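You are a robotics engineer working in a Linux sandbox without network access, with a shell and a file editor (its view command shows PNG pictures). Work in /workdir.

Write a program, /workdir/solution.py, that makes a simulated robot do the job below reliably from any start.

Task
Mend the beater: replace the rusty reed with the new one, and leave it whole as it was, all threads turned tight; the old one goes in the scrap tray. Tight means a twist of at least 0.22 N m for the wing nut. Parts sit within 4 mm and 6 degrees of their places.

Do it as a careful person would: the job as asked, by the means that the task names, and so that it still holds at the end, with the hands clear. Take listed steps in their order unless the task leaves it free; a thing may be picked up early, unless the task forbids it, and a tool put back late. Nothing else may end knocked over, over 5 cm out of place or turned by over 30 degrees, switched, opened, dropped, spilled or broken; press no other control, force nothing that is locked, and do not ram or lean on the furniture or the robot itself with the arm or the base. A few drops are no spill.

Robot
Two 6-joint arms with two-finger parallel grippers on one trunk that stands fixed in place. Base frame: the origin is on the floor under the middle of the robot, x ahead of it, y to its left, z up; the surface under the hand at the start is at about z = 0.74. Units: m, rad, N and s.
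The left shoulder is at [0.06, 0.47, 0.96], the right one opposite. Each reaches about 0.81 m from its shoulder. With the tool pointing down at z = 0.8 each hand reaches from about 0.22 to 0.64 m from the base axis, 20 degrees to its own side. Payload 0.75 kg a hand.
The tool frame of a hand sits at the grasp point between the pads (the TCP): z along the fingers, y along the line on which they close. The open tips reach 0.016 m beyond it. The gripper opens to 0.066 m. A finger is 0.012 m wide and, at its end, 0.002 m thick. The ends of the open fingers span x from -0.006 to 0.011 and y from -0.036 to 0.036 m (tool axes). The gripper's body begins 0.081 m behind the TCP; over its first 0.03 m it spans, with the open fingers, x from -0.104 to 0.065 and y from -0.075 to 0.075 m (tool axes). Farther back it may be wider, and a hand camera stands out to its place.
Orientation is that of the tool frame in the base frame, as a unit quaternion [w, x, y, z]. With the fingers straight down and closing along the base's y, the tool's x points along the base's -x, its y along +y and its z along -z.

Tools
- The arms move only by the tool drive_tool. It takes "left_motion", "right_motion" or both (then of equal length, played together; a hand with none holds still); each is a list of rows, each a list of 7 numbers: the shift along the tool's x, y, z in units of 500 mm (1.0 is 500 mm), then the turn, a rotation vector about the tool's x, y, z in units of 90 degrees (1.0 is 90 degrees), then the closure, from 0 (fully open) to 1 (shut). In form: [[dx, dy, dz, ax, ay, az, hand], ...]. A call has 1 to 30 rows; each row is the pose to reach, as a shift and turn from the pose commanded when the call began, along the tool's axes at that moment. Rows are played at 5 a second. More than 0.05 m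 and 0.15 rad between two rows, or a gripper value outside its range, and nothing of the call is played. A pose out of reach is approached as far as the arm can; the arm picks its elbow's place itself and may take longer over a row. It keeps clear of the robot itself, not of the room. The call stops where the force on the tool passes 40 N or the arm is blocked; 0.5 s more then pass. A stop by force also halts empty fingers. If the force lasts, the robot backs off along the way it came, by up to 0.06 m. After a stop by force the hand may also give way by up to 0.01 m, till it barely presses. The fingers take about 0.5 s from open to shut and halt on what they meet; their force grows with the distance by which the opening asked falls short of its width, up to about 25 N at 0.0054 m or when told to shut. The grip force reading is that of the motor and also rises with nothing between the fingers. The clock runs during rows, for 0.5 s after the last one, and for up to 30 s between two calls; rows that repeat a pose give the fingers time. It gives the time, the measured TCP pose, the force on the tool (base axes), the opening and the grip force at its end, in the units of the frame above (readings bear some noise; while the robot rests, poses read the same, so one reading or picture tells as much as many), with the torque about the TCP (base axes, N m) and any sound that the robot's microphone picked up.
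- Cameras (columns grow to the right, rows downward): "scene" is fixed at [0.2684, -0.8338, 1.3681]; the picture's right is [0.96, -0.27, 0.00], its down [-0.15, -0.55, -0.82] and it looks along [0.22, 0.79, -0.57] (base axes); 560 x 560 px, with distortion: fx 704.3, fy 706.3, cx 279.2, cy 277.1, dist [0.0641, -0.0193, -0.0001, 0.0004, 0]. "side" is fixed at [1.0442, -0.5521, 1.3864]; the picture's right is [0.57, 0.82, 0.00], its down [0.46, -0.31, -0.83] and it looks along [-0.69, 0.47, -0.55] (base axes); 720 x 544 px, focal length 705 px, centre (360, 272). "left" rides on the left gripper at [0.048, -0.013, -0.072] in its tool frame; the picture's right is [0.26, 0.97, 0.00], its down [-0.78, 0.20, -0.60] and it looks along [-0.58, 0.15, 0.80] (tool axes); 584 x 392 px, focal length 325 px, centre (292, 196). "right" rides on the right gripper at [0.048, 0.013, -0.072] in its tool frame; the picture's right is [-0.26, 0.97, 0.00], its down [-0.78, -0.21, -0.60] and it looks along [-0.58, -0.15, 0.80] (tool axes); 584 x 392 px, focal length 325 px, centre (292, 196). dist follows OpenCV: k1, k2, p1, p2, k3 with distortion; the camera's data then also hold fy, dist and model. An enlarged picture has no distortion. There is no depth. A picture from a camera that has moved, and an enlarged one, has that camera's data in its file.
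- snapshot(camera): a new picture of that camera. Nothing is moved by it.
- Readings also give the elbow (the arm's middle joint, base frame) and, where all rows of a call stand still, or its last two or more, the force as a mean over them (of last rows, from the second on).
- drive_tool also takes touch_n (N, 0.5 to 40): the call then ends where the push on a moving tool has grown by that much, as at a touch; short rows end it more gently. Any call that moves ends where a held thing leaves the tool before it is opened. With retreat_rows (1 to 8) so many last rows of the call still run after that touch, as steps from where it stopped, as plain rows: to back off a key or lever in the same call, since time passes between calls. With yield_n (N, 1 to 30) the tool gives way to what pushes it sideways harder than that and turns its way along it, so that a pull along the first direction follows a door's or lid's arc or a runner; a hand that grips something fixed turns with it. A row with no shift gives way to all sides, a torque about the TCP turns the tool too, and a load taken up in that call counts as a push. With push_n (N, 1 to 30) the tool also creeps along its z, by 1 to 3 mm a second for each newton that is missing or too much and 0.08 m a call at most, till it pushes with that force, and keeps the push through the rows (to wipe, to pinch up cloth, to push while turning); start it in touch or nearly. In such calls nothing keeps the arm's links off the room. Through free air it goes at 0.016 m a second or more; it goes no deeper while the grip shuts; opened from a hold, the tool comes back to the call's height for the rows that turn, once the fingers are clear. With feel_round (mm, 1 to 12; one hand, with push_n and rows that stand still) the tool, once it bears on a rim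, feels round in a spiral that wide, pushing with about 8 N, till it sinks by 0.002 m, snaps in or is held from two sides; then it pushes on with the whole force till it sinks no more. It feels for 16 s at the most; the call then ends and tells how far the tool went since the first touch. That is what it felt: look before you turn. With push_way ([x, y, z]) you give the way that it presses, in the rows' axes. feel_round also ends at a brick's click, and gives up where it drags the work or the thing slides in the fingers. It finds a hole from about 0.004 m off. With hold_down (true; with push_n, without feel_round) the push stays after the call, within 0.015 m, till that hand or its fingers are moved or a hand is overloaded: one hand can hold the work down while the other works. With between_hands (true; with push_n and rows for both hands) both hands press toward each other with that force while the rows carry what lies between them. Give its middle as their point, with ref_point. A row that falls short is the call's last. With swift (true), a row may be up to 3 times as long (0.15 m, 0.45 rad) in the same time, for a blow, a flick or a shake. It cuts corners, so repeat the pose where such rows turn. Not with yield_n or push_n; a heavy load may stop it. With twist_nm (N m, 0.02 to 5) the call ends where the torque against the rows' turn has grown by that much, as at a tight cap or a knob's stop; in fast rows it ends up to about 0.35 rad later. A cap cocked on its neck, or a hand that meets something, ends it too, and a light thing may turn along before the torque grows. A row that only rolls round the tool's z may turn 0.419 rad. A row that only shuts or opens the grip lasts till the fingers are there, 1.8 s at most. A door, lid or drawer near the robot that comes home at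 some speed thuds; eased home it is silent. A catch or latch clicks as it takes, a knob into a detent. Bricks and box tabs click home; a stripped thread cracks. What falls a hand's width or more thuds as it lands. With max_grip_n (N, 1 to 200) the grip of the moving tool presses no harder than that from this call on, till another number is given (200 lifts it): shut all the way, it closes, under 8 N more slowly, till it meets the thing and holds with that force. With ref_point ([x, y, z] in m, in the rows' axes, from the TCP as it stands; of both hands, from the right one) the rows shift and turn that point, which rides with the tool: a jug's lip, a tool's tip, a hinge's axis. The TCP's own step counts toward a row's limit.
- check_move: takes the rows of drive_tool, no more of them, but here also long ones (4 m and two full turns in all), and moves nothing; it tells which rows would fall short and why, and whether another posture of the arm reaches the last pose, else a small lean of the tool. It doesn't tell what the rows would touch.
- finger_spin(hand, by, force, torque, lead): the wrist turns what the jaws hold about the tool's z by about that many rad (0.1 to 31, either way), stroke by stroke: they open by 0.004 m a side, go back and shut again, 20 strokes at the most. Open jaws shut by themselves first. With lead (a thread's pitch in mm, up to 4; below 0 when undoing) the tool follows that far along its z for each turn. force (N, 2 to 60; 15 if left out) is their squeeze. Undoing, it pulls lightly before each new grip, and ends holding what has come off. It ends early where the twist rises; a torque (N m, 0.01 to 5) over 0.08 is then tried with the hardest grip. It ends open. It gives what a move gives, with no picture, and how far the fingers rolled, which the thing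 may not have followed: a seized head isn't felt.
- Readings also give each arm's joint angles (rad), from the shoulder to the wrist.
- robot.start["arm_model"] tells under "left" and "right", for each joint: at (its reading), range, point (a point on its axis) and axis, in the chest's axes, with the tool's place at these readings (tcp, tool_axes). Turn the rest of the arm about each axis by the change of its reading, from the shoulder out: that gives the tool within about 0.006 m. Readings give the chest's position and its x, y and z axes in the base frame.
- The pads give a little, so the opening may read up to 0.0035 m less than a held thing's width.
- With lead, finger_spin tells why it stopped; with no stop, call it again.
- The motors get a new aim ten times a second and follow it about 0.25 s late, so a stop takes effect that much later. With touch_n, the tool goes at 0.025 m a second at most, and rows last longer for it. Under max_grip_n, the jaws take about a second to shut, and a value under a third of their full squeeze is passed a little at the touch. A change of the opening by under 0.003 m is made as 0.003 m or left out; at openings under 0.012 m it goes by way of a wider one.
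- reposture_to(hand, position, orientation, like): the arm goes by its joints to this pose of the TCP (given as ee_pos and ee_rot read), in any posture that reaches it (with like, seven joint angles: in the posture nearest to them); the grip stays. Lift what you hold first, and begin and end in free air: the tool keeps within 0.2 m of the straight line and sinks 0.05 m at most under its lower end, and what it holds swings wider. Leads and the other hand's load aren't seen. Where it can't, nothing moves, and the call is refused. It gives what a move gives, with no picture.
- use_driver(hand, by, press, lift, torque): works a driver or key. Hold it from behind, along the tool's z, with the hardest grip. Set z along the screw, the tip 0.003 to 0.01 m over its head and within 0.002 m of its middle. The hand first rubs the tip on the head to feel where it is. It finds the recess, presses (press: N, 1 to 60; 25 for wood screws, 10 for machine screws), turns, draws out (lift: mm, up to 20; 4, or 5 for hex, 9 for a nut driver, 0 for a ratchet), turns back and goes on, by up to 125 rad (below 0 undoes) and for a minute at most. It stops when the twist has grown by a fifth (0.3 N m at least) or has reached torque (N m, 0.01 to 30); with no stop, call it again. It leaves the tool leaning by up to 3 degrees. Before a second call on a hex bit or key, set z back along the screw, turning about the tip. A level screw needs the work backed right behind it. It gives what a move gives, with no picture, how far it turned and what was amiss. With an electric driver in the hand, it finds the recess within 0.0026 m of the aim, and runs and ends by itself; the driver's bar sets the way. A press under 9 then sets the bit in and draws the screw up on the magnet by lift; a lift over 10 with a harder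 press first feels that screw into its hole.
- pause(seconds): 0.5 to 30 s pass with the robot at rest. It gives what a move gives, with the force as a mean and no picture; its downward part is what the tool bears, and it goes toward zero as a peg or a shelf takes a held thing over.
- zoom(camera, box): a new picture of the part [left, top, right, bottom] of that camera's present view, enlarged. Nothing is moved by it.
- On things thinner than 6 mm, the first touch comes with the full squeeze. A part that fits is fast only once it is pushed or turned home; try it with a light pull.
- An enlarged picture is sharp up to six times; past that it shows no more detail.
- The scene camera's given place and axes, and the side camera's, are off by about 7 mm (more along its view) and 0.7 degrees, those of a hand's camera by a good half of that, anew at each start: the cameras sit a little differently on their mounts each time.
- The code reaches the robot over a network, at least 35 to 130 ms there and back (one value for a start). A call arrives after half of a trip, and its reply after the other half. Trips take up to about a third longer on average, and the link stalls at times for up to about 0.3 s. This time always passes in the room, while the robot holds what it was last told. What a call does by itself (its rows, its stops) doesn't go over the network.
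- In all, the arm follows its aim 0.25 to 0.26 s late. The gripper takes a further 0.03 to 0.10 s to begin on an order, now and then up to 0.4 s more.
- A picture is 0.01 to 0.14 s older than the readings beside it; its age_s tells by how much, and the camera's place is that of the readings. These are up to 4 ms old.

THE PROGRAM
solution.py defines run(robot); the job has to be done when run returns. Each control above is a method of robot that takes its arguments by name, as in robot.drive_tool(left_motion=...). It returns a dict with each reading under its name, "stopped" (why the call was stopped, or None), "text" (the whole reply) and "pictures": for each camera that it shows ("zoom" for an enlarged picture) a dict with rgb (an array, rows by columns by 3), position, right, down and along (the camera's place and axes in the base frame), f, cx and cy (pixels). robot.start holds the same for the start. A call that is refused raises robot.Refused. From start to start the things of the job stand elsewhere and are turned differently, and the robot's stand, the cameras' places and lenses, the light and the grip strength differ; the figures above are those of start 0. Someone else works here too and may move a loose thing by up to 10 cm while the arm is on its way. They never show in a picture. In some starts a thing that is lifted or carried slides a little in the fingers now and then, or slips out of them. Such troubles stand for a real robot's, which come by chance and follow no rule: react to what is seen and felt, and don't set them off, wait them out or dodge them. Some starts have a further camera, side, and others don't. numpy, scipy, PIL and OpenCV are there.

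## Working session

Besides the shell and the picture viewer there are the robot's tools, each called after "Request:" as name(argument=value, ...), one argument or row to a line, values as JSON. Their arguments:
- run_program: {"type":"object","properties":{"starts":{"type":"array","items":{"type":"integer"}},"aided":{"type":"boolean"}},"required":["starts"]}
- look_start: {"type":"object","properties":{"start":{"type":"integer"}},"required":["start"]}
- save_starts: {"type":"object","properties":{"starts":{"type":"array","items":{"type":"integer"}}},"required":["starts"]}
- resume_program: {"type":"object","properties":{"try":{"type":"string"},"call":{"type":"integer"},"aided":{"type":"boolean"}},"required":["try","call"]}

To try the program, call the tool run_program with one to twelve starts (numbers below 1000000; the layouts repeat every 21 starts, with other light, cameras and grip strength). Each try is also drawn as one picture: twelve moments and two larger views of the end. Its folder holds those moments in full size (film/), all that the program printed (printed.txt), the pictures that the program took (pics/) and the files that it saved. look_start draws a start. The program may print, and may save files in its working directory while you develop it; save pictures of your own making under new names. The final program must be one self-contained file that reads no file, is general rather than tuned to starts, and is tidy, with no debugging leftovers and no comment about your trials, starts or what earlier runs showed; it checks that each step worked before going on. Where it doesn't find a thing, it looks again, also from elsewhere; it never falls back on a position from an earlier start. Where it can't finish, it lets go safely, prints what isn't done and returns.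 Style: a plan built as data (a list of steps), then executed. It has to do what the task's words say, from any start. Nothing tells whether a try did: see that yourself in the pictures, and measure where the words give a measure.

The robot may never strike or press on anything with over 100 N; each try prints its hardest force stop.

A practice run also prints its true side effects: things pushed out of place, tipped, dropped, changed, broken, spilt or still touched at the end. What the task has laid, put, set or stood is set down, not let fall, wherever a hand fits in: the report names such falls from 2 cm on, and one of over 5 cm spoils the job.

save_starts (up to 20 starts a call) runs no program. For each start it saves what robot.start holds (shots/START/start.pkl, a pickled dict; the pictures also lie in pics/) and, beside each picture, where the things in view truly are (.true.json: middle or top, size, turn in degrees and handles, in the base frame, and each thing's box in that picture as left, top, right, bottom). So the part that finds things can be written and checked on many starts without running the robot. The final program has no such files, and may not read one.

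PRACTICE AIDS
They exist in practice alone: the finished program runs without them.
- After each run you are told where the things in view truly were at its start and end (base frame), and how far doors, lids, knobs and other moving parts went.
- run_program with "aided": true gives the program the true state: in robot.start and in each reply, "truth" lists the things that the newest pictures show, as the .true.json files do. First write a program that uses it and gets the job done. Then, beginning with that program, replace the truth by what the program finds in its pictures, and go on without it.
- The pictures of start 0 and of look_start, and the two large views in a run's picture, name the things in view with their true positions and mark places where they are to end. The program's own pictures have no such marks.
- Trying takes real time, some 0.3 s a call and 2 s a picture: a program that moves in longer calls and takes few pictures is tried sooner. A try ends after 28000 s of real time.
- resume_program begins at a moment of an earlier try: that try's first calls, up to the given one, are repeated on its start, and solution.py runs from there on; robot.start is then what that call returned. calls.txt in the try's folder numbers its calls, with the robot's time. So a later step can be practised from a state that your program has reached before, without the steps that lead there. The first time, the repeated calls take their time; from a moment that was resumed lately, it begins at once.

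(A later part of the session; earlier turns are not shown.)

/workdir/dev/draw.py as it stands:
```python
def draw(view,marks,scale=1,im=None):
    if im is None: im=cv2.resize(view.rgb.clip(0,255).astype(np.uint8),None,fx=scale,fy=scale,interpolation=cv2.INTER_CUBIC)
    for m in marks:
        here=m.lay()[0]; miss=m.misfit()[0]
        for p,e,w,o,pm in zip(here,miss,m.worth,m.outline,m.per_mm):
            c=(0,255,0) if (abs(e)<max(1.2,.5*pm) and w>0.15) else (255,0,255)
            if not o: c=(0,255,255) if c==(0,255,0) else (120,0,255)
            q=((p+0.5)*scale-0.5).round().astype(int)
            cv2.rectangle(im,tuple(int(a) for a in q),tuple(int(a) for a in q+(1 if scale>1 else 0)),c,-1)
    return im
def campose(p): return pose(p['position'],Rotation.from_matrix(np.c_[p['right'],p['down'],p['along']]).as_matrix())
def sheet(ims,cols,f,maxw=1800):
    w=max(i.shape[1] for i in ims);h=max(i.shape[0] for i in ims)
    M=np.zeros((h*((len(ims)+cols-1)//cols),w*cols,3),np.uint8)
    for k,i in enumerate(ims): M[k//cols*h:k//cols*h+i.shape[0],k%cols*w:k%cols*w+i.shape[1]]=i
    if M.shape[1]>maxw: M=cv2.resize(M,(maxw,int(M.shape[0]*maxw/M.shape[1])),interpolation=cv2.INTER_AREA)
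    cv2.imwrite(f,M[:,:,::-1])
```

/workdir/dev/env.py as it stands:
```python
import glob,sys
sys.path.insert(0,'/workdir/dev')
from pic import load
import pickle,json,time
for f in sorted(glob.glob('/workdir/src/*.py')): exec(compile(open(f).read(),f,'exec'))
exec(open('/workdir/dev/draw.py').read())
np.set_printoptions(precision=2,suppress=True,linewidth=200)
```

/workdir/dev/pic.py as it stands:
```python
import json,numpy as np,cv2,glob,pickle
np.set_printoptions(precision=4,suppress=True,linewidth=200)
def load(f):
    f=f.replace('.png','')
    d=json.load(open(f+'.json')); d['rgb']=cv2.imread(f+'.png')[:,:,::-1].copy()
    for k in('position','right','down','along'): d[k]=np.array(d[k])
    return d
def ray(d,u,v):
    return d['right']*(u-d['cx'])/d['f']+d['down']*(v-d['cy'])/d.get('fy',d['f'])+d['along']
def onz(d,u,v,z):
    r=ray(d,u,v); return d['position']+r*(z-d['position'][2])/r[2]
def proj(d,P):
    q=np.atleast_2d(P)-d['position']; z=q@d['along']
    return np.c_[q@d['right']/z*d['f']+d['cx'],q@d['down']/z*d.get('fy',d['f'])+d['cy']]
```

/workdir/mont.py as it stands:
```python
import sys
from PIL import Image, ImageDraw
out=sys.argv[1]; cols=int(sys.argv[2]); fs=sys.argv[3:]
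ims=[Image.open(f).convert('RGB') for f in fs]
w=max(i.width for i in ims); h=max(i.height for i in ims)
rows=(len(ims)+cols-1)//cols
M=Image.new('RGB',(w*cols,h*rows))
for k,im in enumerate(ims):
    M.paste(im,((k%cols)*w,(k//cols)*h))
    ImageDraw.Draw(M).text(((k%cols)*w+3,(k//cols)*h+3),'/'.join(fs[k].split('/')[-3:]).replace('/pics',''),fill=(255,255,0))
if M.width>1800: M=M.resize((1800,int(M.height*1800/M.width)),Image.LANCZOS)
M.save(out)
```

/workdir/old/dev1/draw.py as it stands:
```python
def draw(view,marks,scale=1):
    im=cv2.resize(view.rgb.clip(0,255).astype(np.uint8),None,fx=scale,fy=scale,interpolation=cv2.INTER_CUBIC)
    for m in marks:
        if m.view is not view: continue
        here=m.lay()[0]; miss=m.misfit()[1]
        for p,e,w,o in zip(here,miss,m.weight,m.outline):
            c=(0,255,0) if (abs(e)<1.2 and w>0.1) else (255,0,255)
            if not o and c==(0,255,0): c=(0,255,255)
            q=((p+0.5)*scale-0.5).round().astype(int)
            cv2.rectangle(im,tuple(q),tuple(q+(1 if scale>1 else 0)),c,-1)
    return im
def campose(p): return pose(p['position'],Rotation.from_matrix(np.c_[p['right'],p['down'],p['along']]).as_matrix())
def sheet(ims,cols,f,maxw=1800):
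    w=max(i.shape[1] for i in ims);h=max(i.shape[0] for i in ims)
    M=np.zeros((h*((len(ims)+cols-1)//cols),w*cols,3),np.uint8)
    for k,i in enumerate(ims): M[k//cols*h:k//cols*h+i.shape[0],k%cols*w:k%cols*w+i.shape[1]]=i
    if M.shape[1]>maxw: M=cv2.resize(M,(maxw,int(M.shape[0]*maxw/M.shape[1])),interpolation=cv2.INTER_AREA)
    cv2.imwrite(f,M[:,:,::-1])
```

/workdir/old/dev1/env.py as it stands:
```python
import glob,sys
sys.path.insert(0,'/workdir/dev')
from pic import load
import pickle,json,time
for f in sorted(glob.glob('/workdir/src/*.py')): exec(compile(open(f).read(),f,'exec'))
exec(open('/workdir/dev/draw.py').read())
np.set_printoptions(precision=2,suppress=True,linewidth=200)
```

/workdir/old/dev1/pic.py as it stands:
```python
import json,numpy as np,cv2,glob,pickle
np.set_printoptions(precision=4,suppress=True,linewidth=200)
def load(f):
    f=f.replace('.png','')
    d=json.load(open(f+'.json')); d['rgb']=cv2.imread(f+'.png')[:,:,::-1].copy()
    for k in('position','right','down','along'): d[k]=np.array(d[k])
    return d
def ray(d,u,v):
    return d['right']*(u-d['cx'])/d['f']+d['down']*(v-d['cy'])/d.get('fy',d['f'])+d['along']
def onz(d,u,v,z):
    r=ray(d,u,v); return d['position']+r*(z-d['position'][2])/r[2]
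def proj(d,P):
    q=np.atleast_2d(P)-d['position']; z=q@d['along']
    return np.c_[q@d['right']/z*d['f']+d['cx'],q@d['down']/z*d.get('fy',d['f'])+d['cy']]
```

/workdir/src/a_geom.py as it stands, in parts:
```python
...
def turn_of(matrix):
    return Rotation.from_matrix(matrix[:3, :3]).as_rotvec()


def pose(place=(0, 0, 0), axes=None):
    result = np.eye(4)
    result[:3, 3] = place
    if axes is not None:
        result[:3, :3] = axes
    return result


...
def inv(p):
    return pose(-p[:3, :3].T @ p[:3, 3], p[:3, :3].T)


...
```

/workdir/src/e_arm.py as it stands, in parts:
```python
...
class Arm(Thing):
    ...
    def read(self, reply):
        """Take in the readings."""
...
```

Request:
run_program(
  starts=[1,6,10,19],
  aided=true,
)

```text
start 1: the program ran to its end; ended at 99 s after 37 calls; force stops 0; side effects: none; picture: runs/008_start1/film.png
truly, at the start (base frame, m): new reed middle [0.469, -0.307, 0.795], turned -4.0 degrees; reed cap middle [0.51, -0.105, 0.863], turned -90.0 degrees; wing nut middle [0.51, 0.024, 0.885], turned -90.0 degrees; wing nut middle [0.51, -0.234, 0.885], turned -90.0 degrees; rusty reed middle [0.51, -0.105, 0.815], turned -90.0 degrees; scrap top [0.49, 0.18, 0.744], turned -104.0 degrees; scrap tray middle [0.49, 0.18, 0.752], turned -104.0 degrees; reed block middle [0.469, -0.307, 0.754], turned -94.0 degrees; loom beater middle [0.51, -0.105, 0.813], turned -90.0 degrees
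truly, at the end (base frame, m): new reed middle [0.469, -0.307, 0.795], turned -4.0 degrees; reed cap middle [0.51, -0.105, 0.863], turned -90.0 degrees; wing nut middle [0.51, 0.024, 0.885], turned -90.0 degrees; wing nut middle [0.51, -0.234, 0.885], turned -90.0 degrees; rusty reed middle [0.51, -0.105, 0.815], turned -90.0 degrees; scrap top [0.49, 0.18, 0.744], turned -104.0 degrees; wick bar middle [0.37, 0.435, 0.746], turned -90.0 degrees; wick pin middle [0.591, 0.389, 0.811], turned -90.0 degrees; wick pin middle [0.591, 0.341, 0.811], turned -90.0 degrees; reed block middle [0.469, -0.307, 0.754], turned -94.0 degrees; star knob middle [0.49, 0.4, 0.75], turned -90.0 degrees; star knob middle [0.49, 0.33, 0.75], turned -90.0 degrees; mould base middle [0.485, 0.575, 0.806], turned -90.0 degrees
[0] find the beater call 0 t 0
[ WARN:0@13.977] global loadsave.cpp:1063 imwrite_ Unsupported depth image for selected encoder is fallbacked to CV_8U.
[1] find the new reed call 24 t 61
[2] find the scrap tray call 31 t 78
Traceback (most recent call last):
  File "solution.py", line 1591, in run
    step(job)
    ~~~~^^^^^
  File "solution.py", line 1493, in <lambda>
    ("find the scrap tray", lambda job: job.locate(job.tray, 0.27)),
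                                        ~~~~~~~~~~^^^^^^^^^^^^^^^^
  File "solution.py", line 1286, in locate
    raise Trouble(f"the {thing.name} is not where it seemed to be")
<run_path>.Trouble: the scrap tray is not where it seemed to be

start 6: the program ran to its end; ended at 105 s after 38 calls; force stops 0; side effects: none; picture: runs/008_start6/film.png
truly, at the start (base frame, m): new reed middle [0.47, -0.188, 0.795], turned -10.0 degrees; reed cap middle [0.41, 0.045, 0.863], turned -90.0 degrees; wing nut middle [0.41, 0.174, 0.885], turned -90.0 degrees; wing nut middle [0.41, -0.084, 0.885], turned -90.0 degrees; rusty reed middle [0.41, 0.045, 0.815], turned -90.0 degrees; scrap top [0.425, 0.321, 0.744], turned -101.0 degrees; loom beater middle [0.41, 0.045, 0.813], turned -90.0 degrees; reed block middle [0.47, -0.188, 0.754], turned -100.0 degrees; scrap tray middle [0.425, 0.321, 0.752], turned -101.0 degrees; beater leaflet middle [0.72, -0.021, 0.873], turned -87.0 degrees; wick pin middle [0.491, 0.491, 0.811], turned -90.0 degrees
truly, at the end (base frame, m): new reed middle [0.47, -0.188, 0.795], turned -10.0 degrees; reed cap middle [0.41, 0.045, 0.863], turned -90.0 degrees; wing nut middle [0.41, 0.174, 0.885], turned -90.0 degrees; wing nut middle [0.41, -0.084, 0.885], turned -90.0 degrees; rusty reed middle [0.41, 0.045, 0.815], turned -90.0 degrees; scrap top [0.425, 0.321, 0.744], turned -101.0 degrees; wick pin middle [0.491, 0.491, 0.811], turned -90.0 degrees; wick pin middle [0.491, 0.539, 0.811], turned -90.0 degrees; star knob middle [0.39, 0.48, 0.75], turned -90.0 degrees; scrap tray middle [0.425, 0.321, 0.752], turned -101.0 degrees; star knob middle [0.39, 0.55, 0.75], turned -90.0 degrees; wick bar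 middle [0.27, 0.585, 0.746], turned -90.0 degrees; pin block middle [0.49, 0.515, 0.762], turned -90.0 degrees; reed block middle [0.47, -0.188, 0.754], turned -100.0 degrees
[0] find the beater call 0 t 0
[ WARN:0@14.253] global loadsave.cpp:1063 imwrite_ Unsupported depth image for selected encoder is fallbacked to CV_8U.
[1] find the new reed call 26 t 74
[2] find the scrap tray call 32 t 81
[3] bring the beater within reach call 38 t 105
Traceback (most recent call last):
  File "solution.py", line 1591, in run
    step(job)
    ~~~~^^^^^
  File "solution.py", line 1395, in fetch_beater
    place = self.work_place()
  File "solution.py", line 1224, in work_place
    raise Trouble("there is no place where the arms reach all parts of the beater")
<run_path>.Trouble: there is no place where the arms reach all parts of the beater

start 10: the program ran to its end; ended at 80 s after 26 calls; force stops 0; side effects: none; picture: runs/008_start10/film.png
truly, at the start (base frame, m): new reed middle [0.387, -0.343, 0.795], turned -7.0 degrees; reed cap middle [0.46, -0.105, 0.863], turned -90.0 degrees; wing nut middle [0.46, 0.024, 0.885], turned -90.0 degrees; wing nut middle [0.46, -0.234, 0.885], turned -90.0 degrees; rusty reed middle [0.46, -0.105, 0.815], turned -90.0 degrees; scrap top [0.403, 0.139, 0.744], turned -97.0 degrees; scrap tray middle [0.403, 0.139, 0.752], turned -97.0 degrees; loom beater middle [0.46, -0.105, 0.813], turned -90.0 degrees; wick pin middle [0.541, 0.341, 0.811], turned -90.0 degrees; star knob middle [0.44, 0.33, 0.75], turned -90.0 degrees; reed block middle [0.387, -0.343, 0.754], turned -97.0 degrees; wick pin middle [0.541, 0.389, 0.811], turned -90.0 degrees; star knob middle [0.44, 0.4, 0.75], turned -90.0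 degrees; pin block middle [0.54, 0.365, 0.762], turned -90.0 degrees; wick bar middle [0.32, 0.435, 0.746], turned -90.0 degrees
truly, at the end (base frame, m): new reed middle [0.387, -0.343, 0.795], turned -7.0 degrees; reed cap middle [0.46, -0.105, 0.863], turned -90.0 degrees; wing nut middle [0.46, 0.024, 0.885], turned -90.0 degrees; wing nut middle [0.46, -0.234, 0.885], turned -90.0 degrees; rusty reed middle [0.46, -0.105, 0.815], turned -90.0 degrees; scrap top [0.403, 0.139, 0.744], turned -97.0 degrees; wick pin middle [0.541, 0.389, 0.811], turned -90.0 degrees; wick pin middle [0.541, 0.341, 0.811], turned -90.0 degrees; reed block middle [0.387, -0.343, 0.754], turned -97.0 degrees; wick bar middle [0.32, 0.435, 0.746], turned -90.0 degrees; star knob middle [0.44, 0.4, 0.75], turned -90.0 degrees; star knob middle [0.44, 0.33, 0.75], turned -90.0 degrees; pin block middle [0.54, 0.365, 0.762], turned -90.0 degrees; mould base middle [0.435, 0.575, 0.806], turned -90.0 degrees; scrap tray middle [0.403, 0.139, 0.752], turned -97.0 degrees
[0] find the beater call 0 t 0
[ WARN:0@12.039] global loadsave.cpp:1063 imwrite_ Unsupported depth image for selected encoder is fallbacked to CV_8U.
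Traceback (most recent call last):
  File "solution.py", line 1591, in run
    step(job)
    ~~~~^^^^^
  File "solution.py", line 1267, in survey
    raise Trouble(f"the {arm.name} hand's camera does not show the beater")
<run_path>.Trouble: the right hand's camera does not show the beater

start 19: the program ran to its end; ended at 112 s after 40 calls; force stops 0; side effects: none; picture: runs/008_start19/film.png
truly, at the start (base frame, m): new reed middle [0.408, -0.256, 0.795], turned 4.0 degrees; reed cap middle [0.46, -0.055, 0.863], turned -90.0 degrees; wing nut middle [0.46, 0.074, 0.885], turned -90.0 degrees; wing nut middle [0.46, -0.184, 0.885], turned -90.0 degrees; rusty reed middle [0.46, -0.055, 0.815], turned -90.0 degrees; scrap top [0.432, 0.236, 0.744], turned -92.0 degrees; loom beater middle [0.46, -0.055, 0.813], turned -90.0 degrees; reed block middle [0.408, -0.256, 0.754], turned -86.0 degrees; scrap tray middle [0.432, 0.236, 0.752], turned -92.0 degrees; beater leaflet middle [0.713, -0.068, 0.873], turned -93.0 degrees
truly, at the end (base frame, m): new reed middle [0.408, -0.256, 0.795], turned 4.0 degrees; reed cap middle [0.46, -0.055, 0.863], turned -90.0 degrees; wing nut middle [0.46, 0.074, 0.885], turned -90.0 degrees; wing nut middle [0.46, -0.184, 0.885], turned -90.0 degrees; rusty reed middle [0.46, -0.055, 0.815], turned -90.0 degrees; scrap top [0.432, 0.236, 0.744], turned -92.0 degrees; loom beater middle [0.46, -0.055, 0.813], turned -90.0 degrees; beater leaflet middle [0.713, -0.068, 0.873], turned -93.0 degrees; reed block middle [0.408, -0.256, 0.754], turned -86.0 degrees; wick pin middle [0.541, 0.391, 0.811], turned -90.0 degrees; scrap tray middle [0.432, 0.236, 0.752], turned -92.0 degrees;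 wick pin middle [0.541, 0.439, 0.811], turned -90.0 degrees; wick bar middle [0.32, 0.485, 0.746], turned -90.0 degrees; star knob middle [0.44, 0.38, 0.75], turned -90.0 degrees; star knob middle [0.44, 0.45, 0.75], turned -90.0 degrees; pin block middle [0.54, 0.415, 0.762], turned -90.0 degrees
[0] find the beater call 0 t 0
[ WARN:0@14.473] global loadsave.cpp:1063 imwrite_ Unsupported depth image for selected encoder is fallbacked to CV_8U.
[1] find the new reed call 25 t 68
[2] find the scrap tray call 32 t 85
[3] bring the beater within reach call 38 t 105
Traceback (most recent call last):
  File "solution.py", line 1591, in run
    step(job)
    ~~~~^^^^^
  File "solution.py", line 1397, in fetch_beater
    self.carry(place)
    ~~~~~~~~~~^^^^^^^
  File "solution.py", line 1376, in carry
    self.reach_for(arm, self.frame, grasp)
    ~~~~~~~~~~~~~~^^^^^^^^^^^^^^^^^^^^^^^^
  File "solution.py", line 1311, in reach_for
    self.confirm(arm.camera, thing)
    ~~~~~~~~~~~~^^^^^^^^^^^^^^^^^^^
  File "solution.py", line 1294, in confirm
    raise Trouble(f"the {base.name} is not where it was")
<run_path>.Trouble: the beater is not where it was
```

```bash
cd /workdir; ls runs
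```

```text
003_start0
004_start18
005_start18
005_start6
006_start18
007_start18
008_start1
008_start10
008_start19
008_start6
```

```bash
cd /workdir; for s in 1 6 10 19; do echo == $s; cut -c1-135 runs/008_start$s/sees.txt | sed 's/surprise/s/; s/moved=//; s/  */ /g' | cut -d' ' -f1-14; done; ls -la --time-style=full-iso runs/008_start*/log.pkl runs/008_start*/solution.py
```

```text
== 1
see0006_001 left finger+finger ok=True n=133 share=0.99 s=4.0 [-3.69 -1.11 -1.95 -0.03 -0.03 -0.14] prior=[2.23
see0006_002 left beater+cap ok=True n=206 share=0.70 s=3.2 [ 9.1 9.14 -7.32 2.13 -1.04 -2.08]
see0008_003 left finger+finger ok=True n=133 share=0.99 s=0.2 [-0.01 0.03 0.04 -0.06 -0.01 -0.03] prior=[0.09
see0008_004 left beater+cap ok=True n=245 share=0.96 s=9.7 [-1.05 0.73 -0.65 -0.15 -0.15 0.32] prior=[1.67
see0010_005 left finger+finger ok=True n=133 share=1.00 s=0.2 [ 0.01 0. 0.01 0.04 -0.02 0.
see0010_006 left beater+cap ok=True n=110 share=1.00 s=2.8 [ 0.89 0.23 1.1 0.02 -0.32 0.05]
see0012_007 left finger+finger ok=True n=134 share=0.99 s=0.0 [-0. 0. 0.01 -0.01 -0. -0.01] prior=[0.05
see0012_008 left beater+cap ok=True n=318 share=0.97 s=5.3 [ 0.16 -0.53 1.18 -0.27 0. 0.15]
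see0015_009 right finger+finger ok=True n=133 share=1.00 s=10.2 [ 4.32 -5.52 0.51 -0.2 -0.08 -0.04]
see0015_010 right beater+cap ok=True n=223 share=0.86 s=20.1 [18.26 -1.97 -3.54 -3.55 -2.83 4.66] prior=[12.44
see0017_011 right finger+finger ok=True n=133 share=0.99 s=0.2 [ 0.03 0.03 -0.07 -0.01 -0.02 0.
see0017_012 right beater+cap ok=True n=196 share=0.93 s=5.9 [-1.27 1.07 -0.91 -0.47 0.25 -0.16] prior=[1.84
see0019_013 right finger+finger ok=True n=133 share=1.00 s=0.1 [ 0.01 -0. -0.04 -0.01 0.01 -0.01]
see0019_014 right beater+cap ok=True n=109 share=0.95 s=1.8 [-0.63 -0.44 0.3 -0.08 -0.01 -0.02] prior=[1.38
see0022_015 right finger+finger ok=True n=133 share=0.97 s=0.0 [ 0. -0. -0.01 0.01 0. -0.
see0022_016 right beater+cap ok=True n=241 share=0.95 s=3.4 [ 0.46 -0.82 1.6 -0.03 -0.09 -0.09]
see0024_017 scene beater+cap ok=True n=116 share=0.72 s=0.2 [-0.12 -0.34 0.3 -0.01 -0.06 -0.02] prior=[0.78
see0027_018 right new reed+reed block ok=True n=185 share=0.68 s=6.5 [-0.84 -0.47 0.38 -0.23 -0.08
see0030_019 right new reed+reed block ok=True n=159 share=0.63 s=5.8 [-0.67 1.68 0.01 0.41 0.12
see0034_020 left scrap tray ok=False n=122 share=0.45 s=5.8 [ 20.26 -49.07 1.03 -0.14 -0.04
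see0036_021 left scrap tray ok=False n=123 share=0.31 s=7.8 [54.95 28.02 0.13 0. -0.06 0.25]
== 6
see0006_001 left finger+finger ok=True n=138 share=1.00 s=3.9 [-2.28 1.62 -0.03 0.3 -0.05 -0.25] prior=[2.22
see0006_002 left beater+cap ok=True n=190 share=0.94 s=3.1 [ 0.97 7.58 -0.36 1.59 -1.18 -4.79]
see0008_003 left finger+finger ok=True n=138 share=1.00 s=0.3 [ 0.01 0.03 -0.03 -0.04 -0.03 -0.04]
see0008_004 left beater+cap ok=True n=205 share=0.96 s=4.7 [-0.24 -0.7 0.38 -0.21 0.44 -0.22] prior=[1.98
see0011_005 left finger+finger ok=True n=138 share=0.93 s=0.0 [ 0. -0. -0.01 0. 0.01 -0.01]
see0011_006 left beater+cap ok=True n=141 share=0.92 s=0.8 [ 0.99 -0.37 0.98 -0.04 -0.21 0.01]
see0014_007 left finger+finger ok=True n=138 share=1.00 s=0.0 [ 0. 0. -0. -0.01 0.01 -0.01]
see0014_008 left beater+cap ok=True n=219 share=0.94 s=0.6 [ 0.3 0.27 -0.23 0.03 -0. -0.02]
see0017_009 right finger+finger ok=True n=134 share=1.00 s=1.6 [ 2.2 -0.01 0.33 -0.15 -0.05 0.13]
see0017_010 right beater+cap ok=True n=215 share=0.90 s=2.3 [ 9.02 -3.41 -1.86 -0.81 -1.48 -0.17]
see0019_011 right finger+finger ok=True n=134 share=0.99 s=0.3 [ 0.03 0. 0.03 0.01 -0.03 0.02]
see0019_012 right beater+cap ok=True n=214 share=0.95 s=5.1 [ 0.67 2.21 0.82 -0.02 0.11 -0.14]
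see0021_013 right finger+finger ok=True n=134 share=0.99 s=0.1 [ 0. 0. -0.01 -0.01 0.01 0.
see0021_014 right beater+cap ok=True n=108 share=0.94 s=0.8 [-0.26 0.46 0.59 0.09 -0.03 -0.01] prior=[1.41
see0024_015 right finger+finger ok=True n=134 share=0.99 s=0.0 [-0.01 0.01 0. -0. 0. 0.01] prior=[0.05
see0024_016 right beater+cap ok=True n=324 share=0.87 s=3.4 [ 0.12 0.32 1.47 0.1 0.03 -0.14]
see0026_017 scene beater+cap ok=True n=179 share=0.95 s=0.9 [-0.37 -0.24 -0.25 -0.06 0.11 0.03] prior=[0.81
see0029_018 right new reed+reed block ok=True n=174 share=0.66 s=13.2 [ 0.16 -2.38 1.55 -0.47
see0031_019 right new reed+reed block ok=True n=169 share=0.65 s=0.8 [ 0.28 0.19 -0.04 -0.02
see0035_020 left scrap tray ok=True n=115 share=0.68 s=3.2 [-1.59 -0.04 -1.94 0.08 0.22 -0.2
see0037_021 left scrap tray ok=True n=104 share=0.62 s=1.8 [-0.72 -1.06 -1.35 0.01 0.21 1.36]
== 10
see0006_001 left finger+finger ok=True n=137 share=1.00 s=3.0 [-1.25 2.93 1.02 0.13 -0.16 -0.06] prior=[2.23
see0006_002 left beater+cap ok=True n=165 share=0.73 s=7.3 [-6.86 8.92 13.65 -2.46 1.11 3.87] prior=[16.49
see0008_003 left finger+finger ok=True n=137 share=1.00 s=0.1 [-0. -0.02 -0.03 0. -0.06 0.03] prior=[0.09
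see0008_004 left beater+cap ok=True n=273 share=0.74 s=10.7 [ 2.14 -53.17 3.65 -0.57 -0.63 -1.07]
see0010_005 left finger+finger ok=True n=137 share=1.00 s=0.1 [ 0.02 0. -0.03 0.01 0.04 0.01]
see0010_006 left beater+cap ok=True n=115 share=0.71 s=0.6 [ 4.75 12.6 -0.36 0.08 -0.14 0.1
see0013_007 left finger+finger ok=True n=137 share=0.99 s=0.0 [ 0. 0.01 -0.01 -0.02 0.01 0.
see0013_008 left beater+cap ok=True n=262 share=0.75 s=43.5 [-10.08 -9.32 0.83 -1.44 0.2 -1.47] prior=[1.9
see0017_009 right finger+finger ok=True n=134 share=0.98 s=1.9 [ 1.98 0.84 -1.43 0.16 0.02 -0.08]
see0017_010 right beater+cap ok=True n=205 share=0.70 s=16.0 [ 22.02 -13.95 -33.76 -4.9 1.18 5.69]
see0019_011 right finger+finger ok=True n=134 share=0.99 s=0.4 [-0.01 -0.02 0. 0.1 0.03 -0. ]
see0019_012 right beater+cap ok=False n=257 share=0.31 s=18.3 [-5.27 3.17 0.29 -0.5 -1.05 0.03] prior=[1.73
see0022_013 right finger+finger ok=True n=134 share=0.96 s=0.2 [ 0. 0. -0.01 -0.07 0.01 -0.
see0022_014 right beater+cap ok=False n=182 share=0.47 s=3.0 [-25.5 -20.45 1.59 0.17 0.51 -0.23] prior=[22.14
see0025_015 right finger+finger ok=True n=134 share=0.99 s=0.2 [ 0. 0.01 -0.02 0. 0.07 0.
see0025_016 right beater+cap ok=False n=218 share=0.48 s=2.0 [-10.55 -4.46 2.88 -0.09 -0.59 -0.4 ]
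== 19
see0006_001 left finger+finger ok=False n=138 share=0.44 s=3.5 [-3.74 1.37 0.77 0.1 0.06 0.01] prior=[2.22
see0006_002 left beater+cap ok=True n=226 share=0.57 s=7.5 [ 3.31 34.96 -3.04 2.28 -0.24 -1.62]
see0008_003 left finger+finger ok=False n=137 share=0.45 s=5.1 [-1.86 4.15 1.56 0.03 -0.03 -0.01] prior=[2.19
see0008_004 left beater+cap ok=True n=308 share=0.73 s=5.2 [ -6.71 -43.25 -0.79 0.35 -0.31 1.61]
see0010_005 left finger+finger ok=True n=135 share=0.52 s=10.8 [ 6.93 -1.31 1.02 0.02 -0.06 -0.08]
see0010_006 left beater+cap ok=True n=97 share=0.70 s=5.8 [-1.63 -1.11 1.22 -0.02 -0.1 -0.04] prior=[2.15
see0013_007 left finger+finger ok=True n=135 share=0.56 s=0.1 [-0.03 -0.02 0.22 0.01 0.01 -0.02] prior=[0.17
see0013_008 left beater+cap ok=True n=271 share=0.82 s=4.0 [ 2.03 41.67 0.77 -0.03 -0.11 0.38]
see0016_009 right finger+finger ok=True n=137 share=1.00 s=1.9 [-0.72 -2.3 -0.15 -0.18 -0.09 0.07] prior=[2.22
see0016_010 right beater+cap ok=True n=194 share=0.87 s=7.0 [-19.5 -16.09 -7.78 -0.88 2.53 -1.74] prior=[25.67
see0018_011 right finger+finger ok=True n=137 share=0.98 s=0.3 [ 0.03 0.01 -0.02 0.04 -0.03 0.03]
see0018_012 right beater+cap ok=True n=217 share=0.56 s=5.1 [ 4.42 -1.87 2.15 0.51 -1.04 -0.16]
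see0020_013 right finger+finger ok=True n=136 share=1.00 s=0.1 [ 0. -0. -0.02 -0.03 -0.01 0.01]
see0020_014 right beater+cap ok=True n=102 share=0.50 s=8.7 [-1.62 3.54 0.67 0.63 0.45 0.06] prior=[1.42
see0023_015 right finger+finger ok=True n=136 share=0.99 s=0.1 [ 0.01 0. -0.01 -0.01 0.01 0.
see0023_016 right beater+cap ok=True n=231 share=0.67 s=12.5 [-1.31 0.82 -0.7 0.31 0.81 -0. ]
see0025_017 scene beater+cap ok=True n=185 share=0.82 s=34.8 [-6.04 30.36 -1.79 0.37 -0.07 3.67] prior=[6.06
see0028_018 right new reed+reed block ok=True n=176 share=0.70 s=17.6 [ 0.22 4.3 0.69 0.64
see0031_019 right new reed+reed block ok=True n=141 share=0.63 s=11.3 [ 4.75 -2.65 1.44 -0.37
see0035_020 left scrap tray ok=True n=113 share=0.80 s=1.1 [-15.59 -8.1 -1.45 0.1 0.19 1.71]
see0037_021 left scrap tray ok=True n=108 share=0.97 s=4.9 [14.33 5.66 2.67 -0. -0.44 0.4
see0040_022 right beater+cap ok=False n=204 share=0.45 s=2.6 [-8.26 1.89 -0.07 0.01 0.31 1.61] prior=[22.05
-rw-r--r-- 1 agent agent 130220 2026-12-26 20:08:05.810770239 +0000 runs/008_start1/log.pkl
-rw-r--r-- 1 agent agent  80103 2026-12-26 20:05:56.995563407 +0000 runs/008_start1/solution.py
-rw-r--r-- 1 agent agent 104835 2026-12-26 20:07:39.888176014 +0000 runs/008_start10/log.pkl
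-rw-r--r-- 1 agent agent  80103 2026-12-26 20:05:55.899338973 +0000 runs/008_start10/solution.py
-rw-r--r-- 1 agent agent 150624 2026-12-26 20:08:29.484687558 +0000 runs/008_start19/log.pkl
-rw-r--r-- 1 agent agent  80103 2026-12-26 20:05:55.413920981 +0000 runs/008_start19/solution.py
-rw-r--r-- 1 agent agent 144029 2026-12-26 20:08:17.025739861 +0000 runs/008_start6/log.pkl
-rw-r--r-- 1 agent agent  80103 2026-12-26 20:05:58.750286543 +0000 runs/008_start6/solution.py
```

```bash
cd /workdir/runs; python ../mont.py /tmp/m.png 3 008_start10/see0006_002.jpg 008_start10/see0008_004.jpg 008_start10/see0017_010.jpg 008_start19/see0006_001.jpg 008_start19/see0006_002.jpg 008_start19/see0008_004.jpg 008_start1/see0006_002.jpg 008_start1/see0034_020.jpg 008_start6/see0035_020.jpg
```

```text
(no output)
```

View /tmp/m.png

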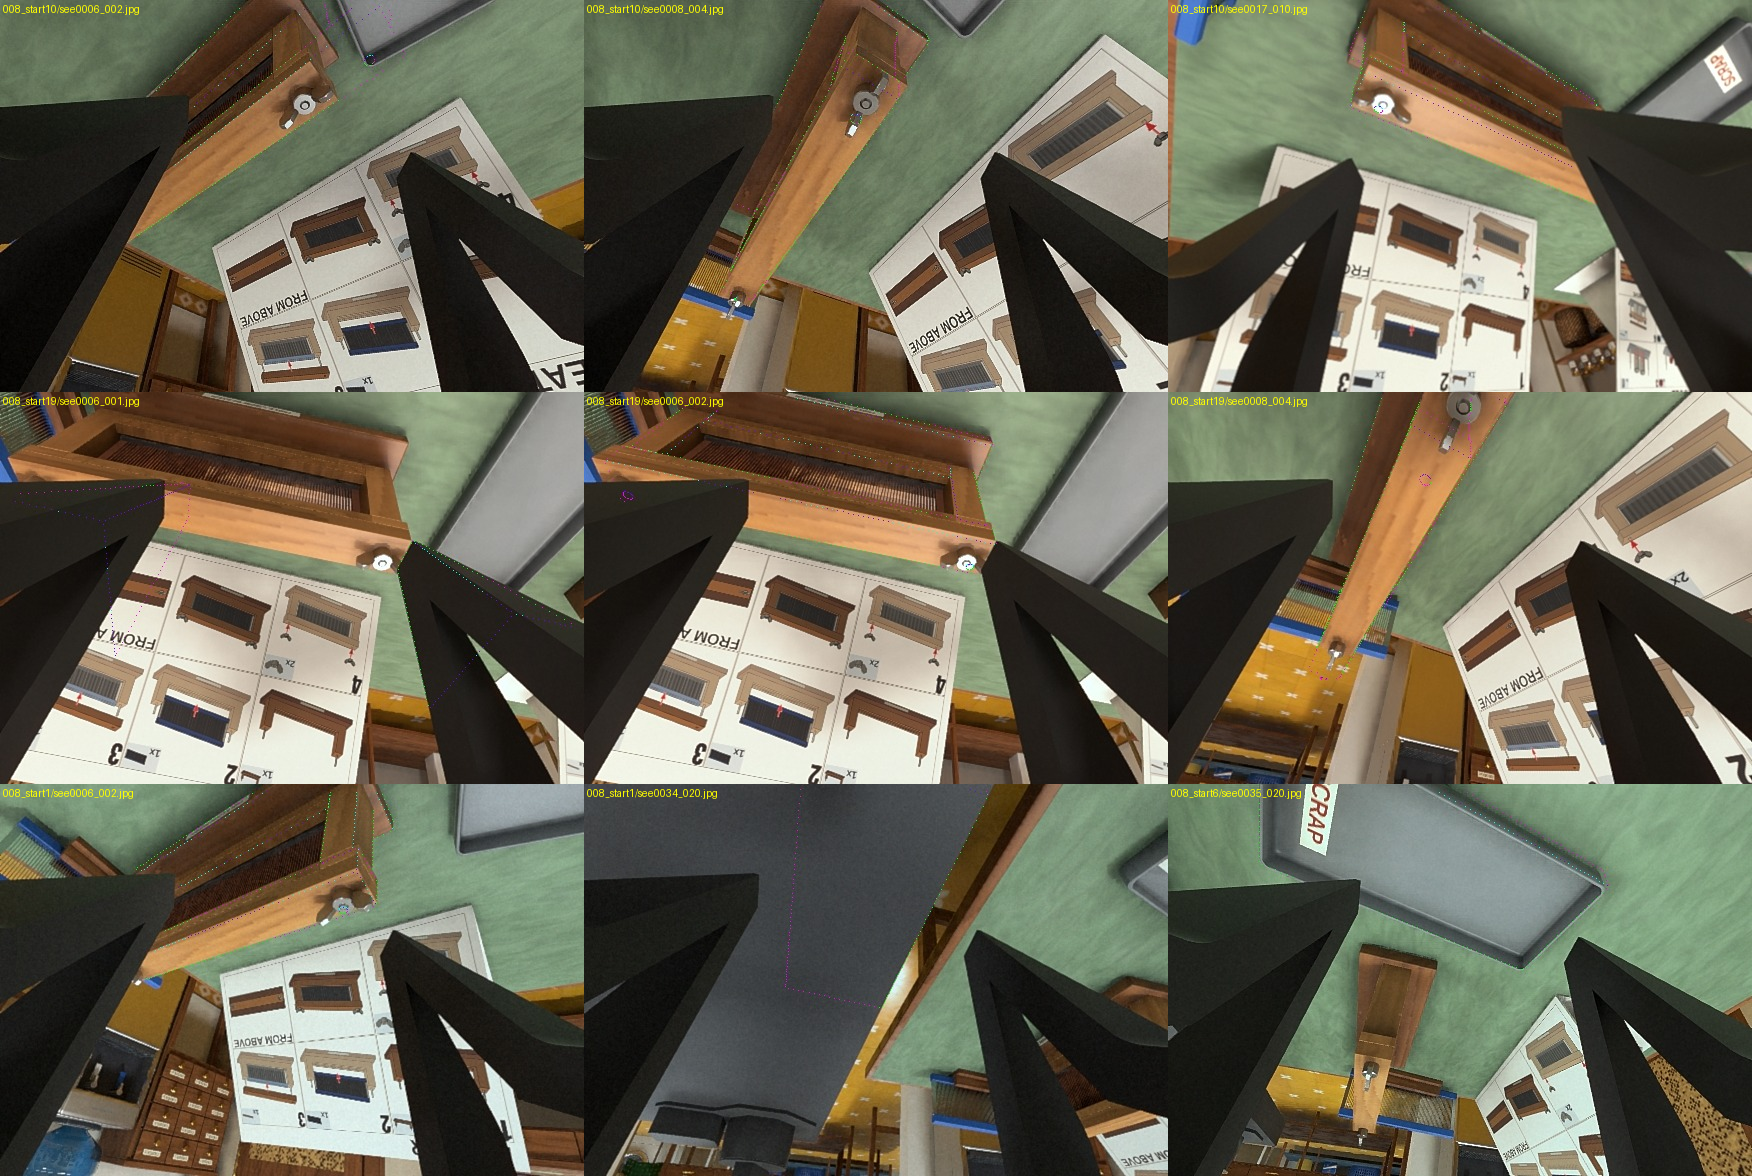

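```bash
cd /workdir; cat > /tmp/t7.py <<'E'
exec(open('/workdir/dev/env.py').read())
for i in range(21):
    s=pickle.load(open(f'shots/{i}/start.pkl','rb')); o=[]
    for n in('left','right'):
        p=s['pictures'][n]; w,x,y,z=s[n+'_ee_rot']; T=pose(s[n+'_ee_pos'],Rotation.from_quat([x,y,z,w]).as_matrix()); m=inv(T)@campose(p)
        o.append(f"{m[:3,3]*1e3} {np.degrees(turn_of(m))} f{p['f']:.0f} {p['rgb'].shape[:2]} {p['cx']:.0f},{p['cy']:.0f} {'D' if 'dist' in p else ''} w{s[n+'_width']}")
    print(i,*o)
E
python /tmp/t7.py | cut -c1-230
```

```text
0 [ 47.5  -11.71 -72.18] [-31.23 -24.    72.46] f325 (392, 584) 292,196  w0.066 [ 48.87  12.02 -72.26] [-25.67 -33.43 100.89] f325 (392, 584) 292,196  w0.066
1 [ 47.42 -13.57 -72.42] [-31.25 -23.99  72.47] f325 (392, 584) 292,196  w0.066 [ 48.91  14.07 -72.35] [-25.63 -33.34 100.86] f325 (392, 584) 292,196  w0.066
2 [ 49.11 -12.03 -72.41] [-31.17 -24.02  72.5 ] f325 (392, 584) 292,196  w0.0661 [ 47.83  11.96 -72.54] [-25.67 -33.4  100.92] f325 (392, 584) 292,196  w0.0661
3 [ 47.35 -13.17 -72.56] [-31.2  -24.08  72.46] f325 (392, 584) 292,196  w0.066 [ 48.9   13.38 -72.4 ] [-25.72 -33.5  100.8 ] f325 (392, 584) 292,196  w0.066
4 [ 48.77 -11.63 -72.06] [-31.25 -23.83  72.46] f325 (392, 584) 292,196  w0.0661 [ 48.    11.86 -72.45] [-25.64 -33.33 100.85] f325 (392, 584) 292,196  w0.0661
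5 [ 48.16 -11.62 -72.46] [-31.07 -24.02  72.48] f325 (392, 584) 292,196  w0.066 [ 48.73  12.08 -72.29] [-25.74 -33.52 100.77] f325 (392, 584) 292,196  w0.066
6 [ 47.99 -13.93 -72.2 ] [-31.19 -23.87  72.32] f325 (392, 584) 292,196  w0.066 [ 48.09  14.17 -72.52] [-25.64 -33.26 100.76] f325 (392, 584) 292,196  w0.066
7 [ 49.21 -11.67 -72.23] [-31.09 -24.    72.33] f325 (392, 584) 292,196  w0.0659 [ 47.85  11.92 -72.27] [-25.56 -33.46 100.82] f325 (392, 584) 292,196  w0.0659
8 [ 48.01 -14.27 -72.17] [-31.11 -23.91  72.42] f325 (392, 584) 292,196  w0.066 [ 47.94  14.32 -72.3 ] [-25.59 -33.29 100.87] f325 (392, 584) 292,196  w0.066
9 [ 49.31 -11.83 -72.4 ] [-31.   -23.9   72.41] f325 (392, 584) 292,196  w0.0659 [ 47.53  11.82 -72.33] [-25.56 -33.28 100.77] f325 (392, 584) 292,196  w0.0659
10 [ 49.25 -12.24 -72.01] [-31.06 -23.92  72.35] f325 (392, 584) 292,196  w0.066 [ 47.66  11.97 -72.34] [-25.62 -33.41 100.74] f325 (392, 584) 292,196  w0.066
11 [ 48.88 -13.83 -72.54] [-31.15 -24.    72.36] f325 (392, 584) 292,196  w0.0659 [ 47.37  13.56 -72.47] [-25.65 -33.4  100.77] f325 (392, 584) 292,196  w0.0659
12 [ 47.59 -11.62 -72.36] [-31.14 -23.95  72.45] f325 (392, 584) 292,196  w0.0659 [ 49.13  11.88 -72.48] [-25.7  -33.32 100.86] f325 (392, 584) 292,196  w0.0659
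13 [ 47.79 -14.07 -72.42] [-31.13 -23.88  72.42] f325 (392, 584) 292,196  w0.066 [ 48.15  13.87 -72.06] [-25.55 -33.31 100.81] f325 (392, 584) 292,196  w0.066
14 [ 49.32 -13.48 -72.4 ] [-30.99 -23.88  72.4 ] f325 (392, 584) 292,196  w0.0659 [ 47.37  13.16 -72.16] [-25.58 -33.35 100.79] f325 (392, 584) 292,196  w0.0659
15 [ 47.15 -12.42 -72.49] [-31.13 -23.98  72.48] f325 (392, 584) 292,196  w0.0659 [ 49.43  12.63 -72.06] [-25.63 -33.33 100.83] f325 (392, 584) 292,196  w0.0659
16 [ 46.7  -13.51 -72.59] [-31.19 -23.85  72.4 ] f325 (392, 584) 292,196  w0.0661 [ 49.    13.67 -72.15] [-25.67 -33.31 100.76] f325 (392, 584) 292,196  w0.0661
17 [ 47.39 -12.31 -72.19] [-31.19 -23.99  72.45] f325 (392, 584) 292,196  w0.0659 [ 49.17  12.52 -72.47] [-25.65 -33.45 100.89] f325 (392, 584) 292,196  w0.0659
18 [ 47.13 -12.11 -72.77] [-31.1  -23.95  72.43] f325 (392, 584) 292,196  w0.0659 [ 49.3   12.53 -72.07] [-25.61 -33.41 100.82] f325 (392, 584) 292,196  w0.0659
19 [ 49.11 -12.53 -72.26] [-31.25 -24.    72.51] f325 (392, 584) 292,196  w0.066 [ 47.73  12.22 -72.67] [-25.59 -33.36 100.93] f325 (392, 584) 292,196  w0.066
20 [ 47.23 -12.73 -72.44] [-31.05 -23.97  72.39] f325 (392, 584) 292,196  w0.066 [ 49.11  13.12 -72.02] [-25.64 -33.44 100.72] f325 (392, 584) 292,196  w0.066
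```

```bash
cd /workdir; ls runs/008_start10/pics | grep png | tr '\n' ' '; head -12 runs/008_start10/calls.txt | cut -c1-150; cat runs/008_start10/pics/006_left.json; python - <<'E'
import pickle
L=pickle.load(open('runs/008_start10/log.pkl','rb'))
for n,name,k,r in L[:8]: print(n,name,list(r.keys())[:30],round(r['real'],1))
print([(n[1][:4],round(n[3]['real'],1),n[3].get('clock')) for n in L])
E
```

```text
000_left.png 000_right.png 000_scene.png 000_side.png 007_left.png 010_left.png 013_left.png 017_left.png 022_right.png 025_right.png 029_right.png 033_right.png 1 0.8 s reposture_to
2 1.7 s reposture_to
3 5.0 s drive_tool
4 8.4 s drive_tool
5 11.3 s drive_tool
6 11.5 s snapshot
7 14.0 s drive_tool
8 14.2 s snapshot
9 20.4 s drive_tool
10 20.6 s snapshot
11 27.9 s drive_tool
12 30.5 s drive_tool
1 reposture_to ['stopped', 'text', 'clock', 'left_ee_pos', 'left_ee_rot', 'left_force', 'left_torque', 'left_width', 'left_gripper_force', 'left_joint angles', 'left_elbow', 'right_ee_pos', 'right_ee_rot', 'right_force', 'right_torque', 'right_width', 'right_gripper_force', 'right_joint angles', 'right_elbow', 'chest position', 'chest axes', 'truth', 'real'] 0.9
2 reposture_to ['stopped', 'text', 'clock', 'left_ee_pos', 'left_ee_rot', 'left_force', 'left_torque', 'left_width', 'left_gripper_force', 'left_joint angles', 'left_elbow', 'right_ee_pos', 'right_ee_rot', 'right_force', 'right_torque', 'right_width', 'right_gripper_force', 'right_joint angles', 'right_elbow', 'chest position', 'chest axes', 'truth', 'real'] 0.8
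3 drive_tool ['stopped', 'text', 'clock', 'left_ee_pos', 'left_ee_rot', 'left_force', 'left_torque', 'left_width', 'left_gripper_force', 'left_joint angles', 'left_elbow', 'right_ee_pos', 'right_ee_rot', 'right_force', 'right_torque', 'right_width', 'right_gripper_force', 'right_joint angles', 'right_elbow', "right joints allow a turn about the tool's z of", 'chest position', 'chest axes', 'truth', 'real'] 2.2
4 drive_tool ['stopped', 'text', 'clock', 'left_ee_pos', 'left_ee_rot', 'left_force', 'left_torque', 'left_width', 'left_gripper_force', 'left_joint angles', 'left_elbow', 'right_ee_pos', 'right_ee_rot', 'right_force', 'right_torque', 'right_width', 'right_gripper_force', 'right_joint angles', 'right_elbow', "left joints allow a turn about the tool's z of", 'chest position', 'chest axes', 'truth', 'real'] 2.6
5 drive_tool ['stopped', 'text', 'clock', 'left_ee_pos', 'left_ee_rot', 'left_force', 'left_torque', 'left_width', 'left_gripper_force', 'left_joint angles', 'left_elbow', 'right_ee_pos', 'right_ee_rot', 'right_force', 'right_torque', 'right_width', 'right_gripper_force', 'right_joint angles', 'right_elbow', "left joints allow a turn about the tool's z of", 'chest position', 'chest axes', 'truth', 'real'] 3.5
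6 snapshot ['stopped', 'text', 'taken', 'truth', 'real'] 1.6
7 drive_tool ['stopped', 'text', 'clock', 'left_ee_pos', 'left_ee_rot', 'left_force', 'left_torque', 'left_width', 'left_gripper_force', 'left_joint angles', 'left_elbow', 'right_ee_pos', 'right_ee_rot', 'right_force', 'right_torque', 'right_width', 'right_gripper_force', 'right_joint angles', 'right_elbow', "left joints allow a turn about the tool's z of", 'chest position', 'chest axes', 'truth', 'real'] 2.0
8 snapshot ['stopped', 'text', 'taken', 'truth', 'real'] 1.9
[('repo', 0.9, 0.8), ('repo', 0.8, 1.7), ('driv', 2.2, 5.0), ('driv', 2.6, 8.4), ('driv', 3.5, 11.3), ('snap', 1.6, None), ('driv', 2.0, 14.0), ('snap', 1.9, None), ('driv', 4.9, 20.4), ('snap', 1.5, None), ('driv', 7.9, 27.9), ('driv', 3.5, 30.5), ('snap', 1.2, None), ('driv', 7.7, 38.2), ('driv', 1.4, 39.0), ('driv', 1.9, 40.9), ('snap', 1.8, None), ('driv', 2.9, 43.8), ('snap', 1.8, None), ('driv', 8.8, 56.0), ('driv', 1.5, 56.9), ('snap', 1.1, None), ('driv', 7.9, 66.8), ('driv', 3.9, 70.0), ('snap', 1.3, None), ('driv', 8.0, 80.2)]cat: runs/008_start10/pics/006_left.json: No such file or directory
```

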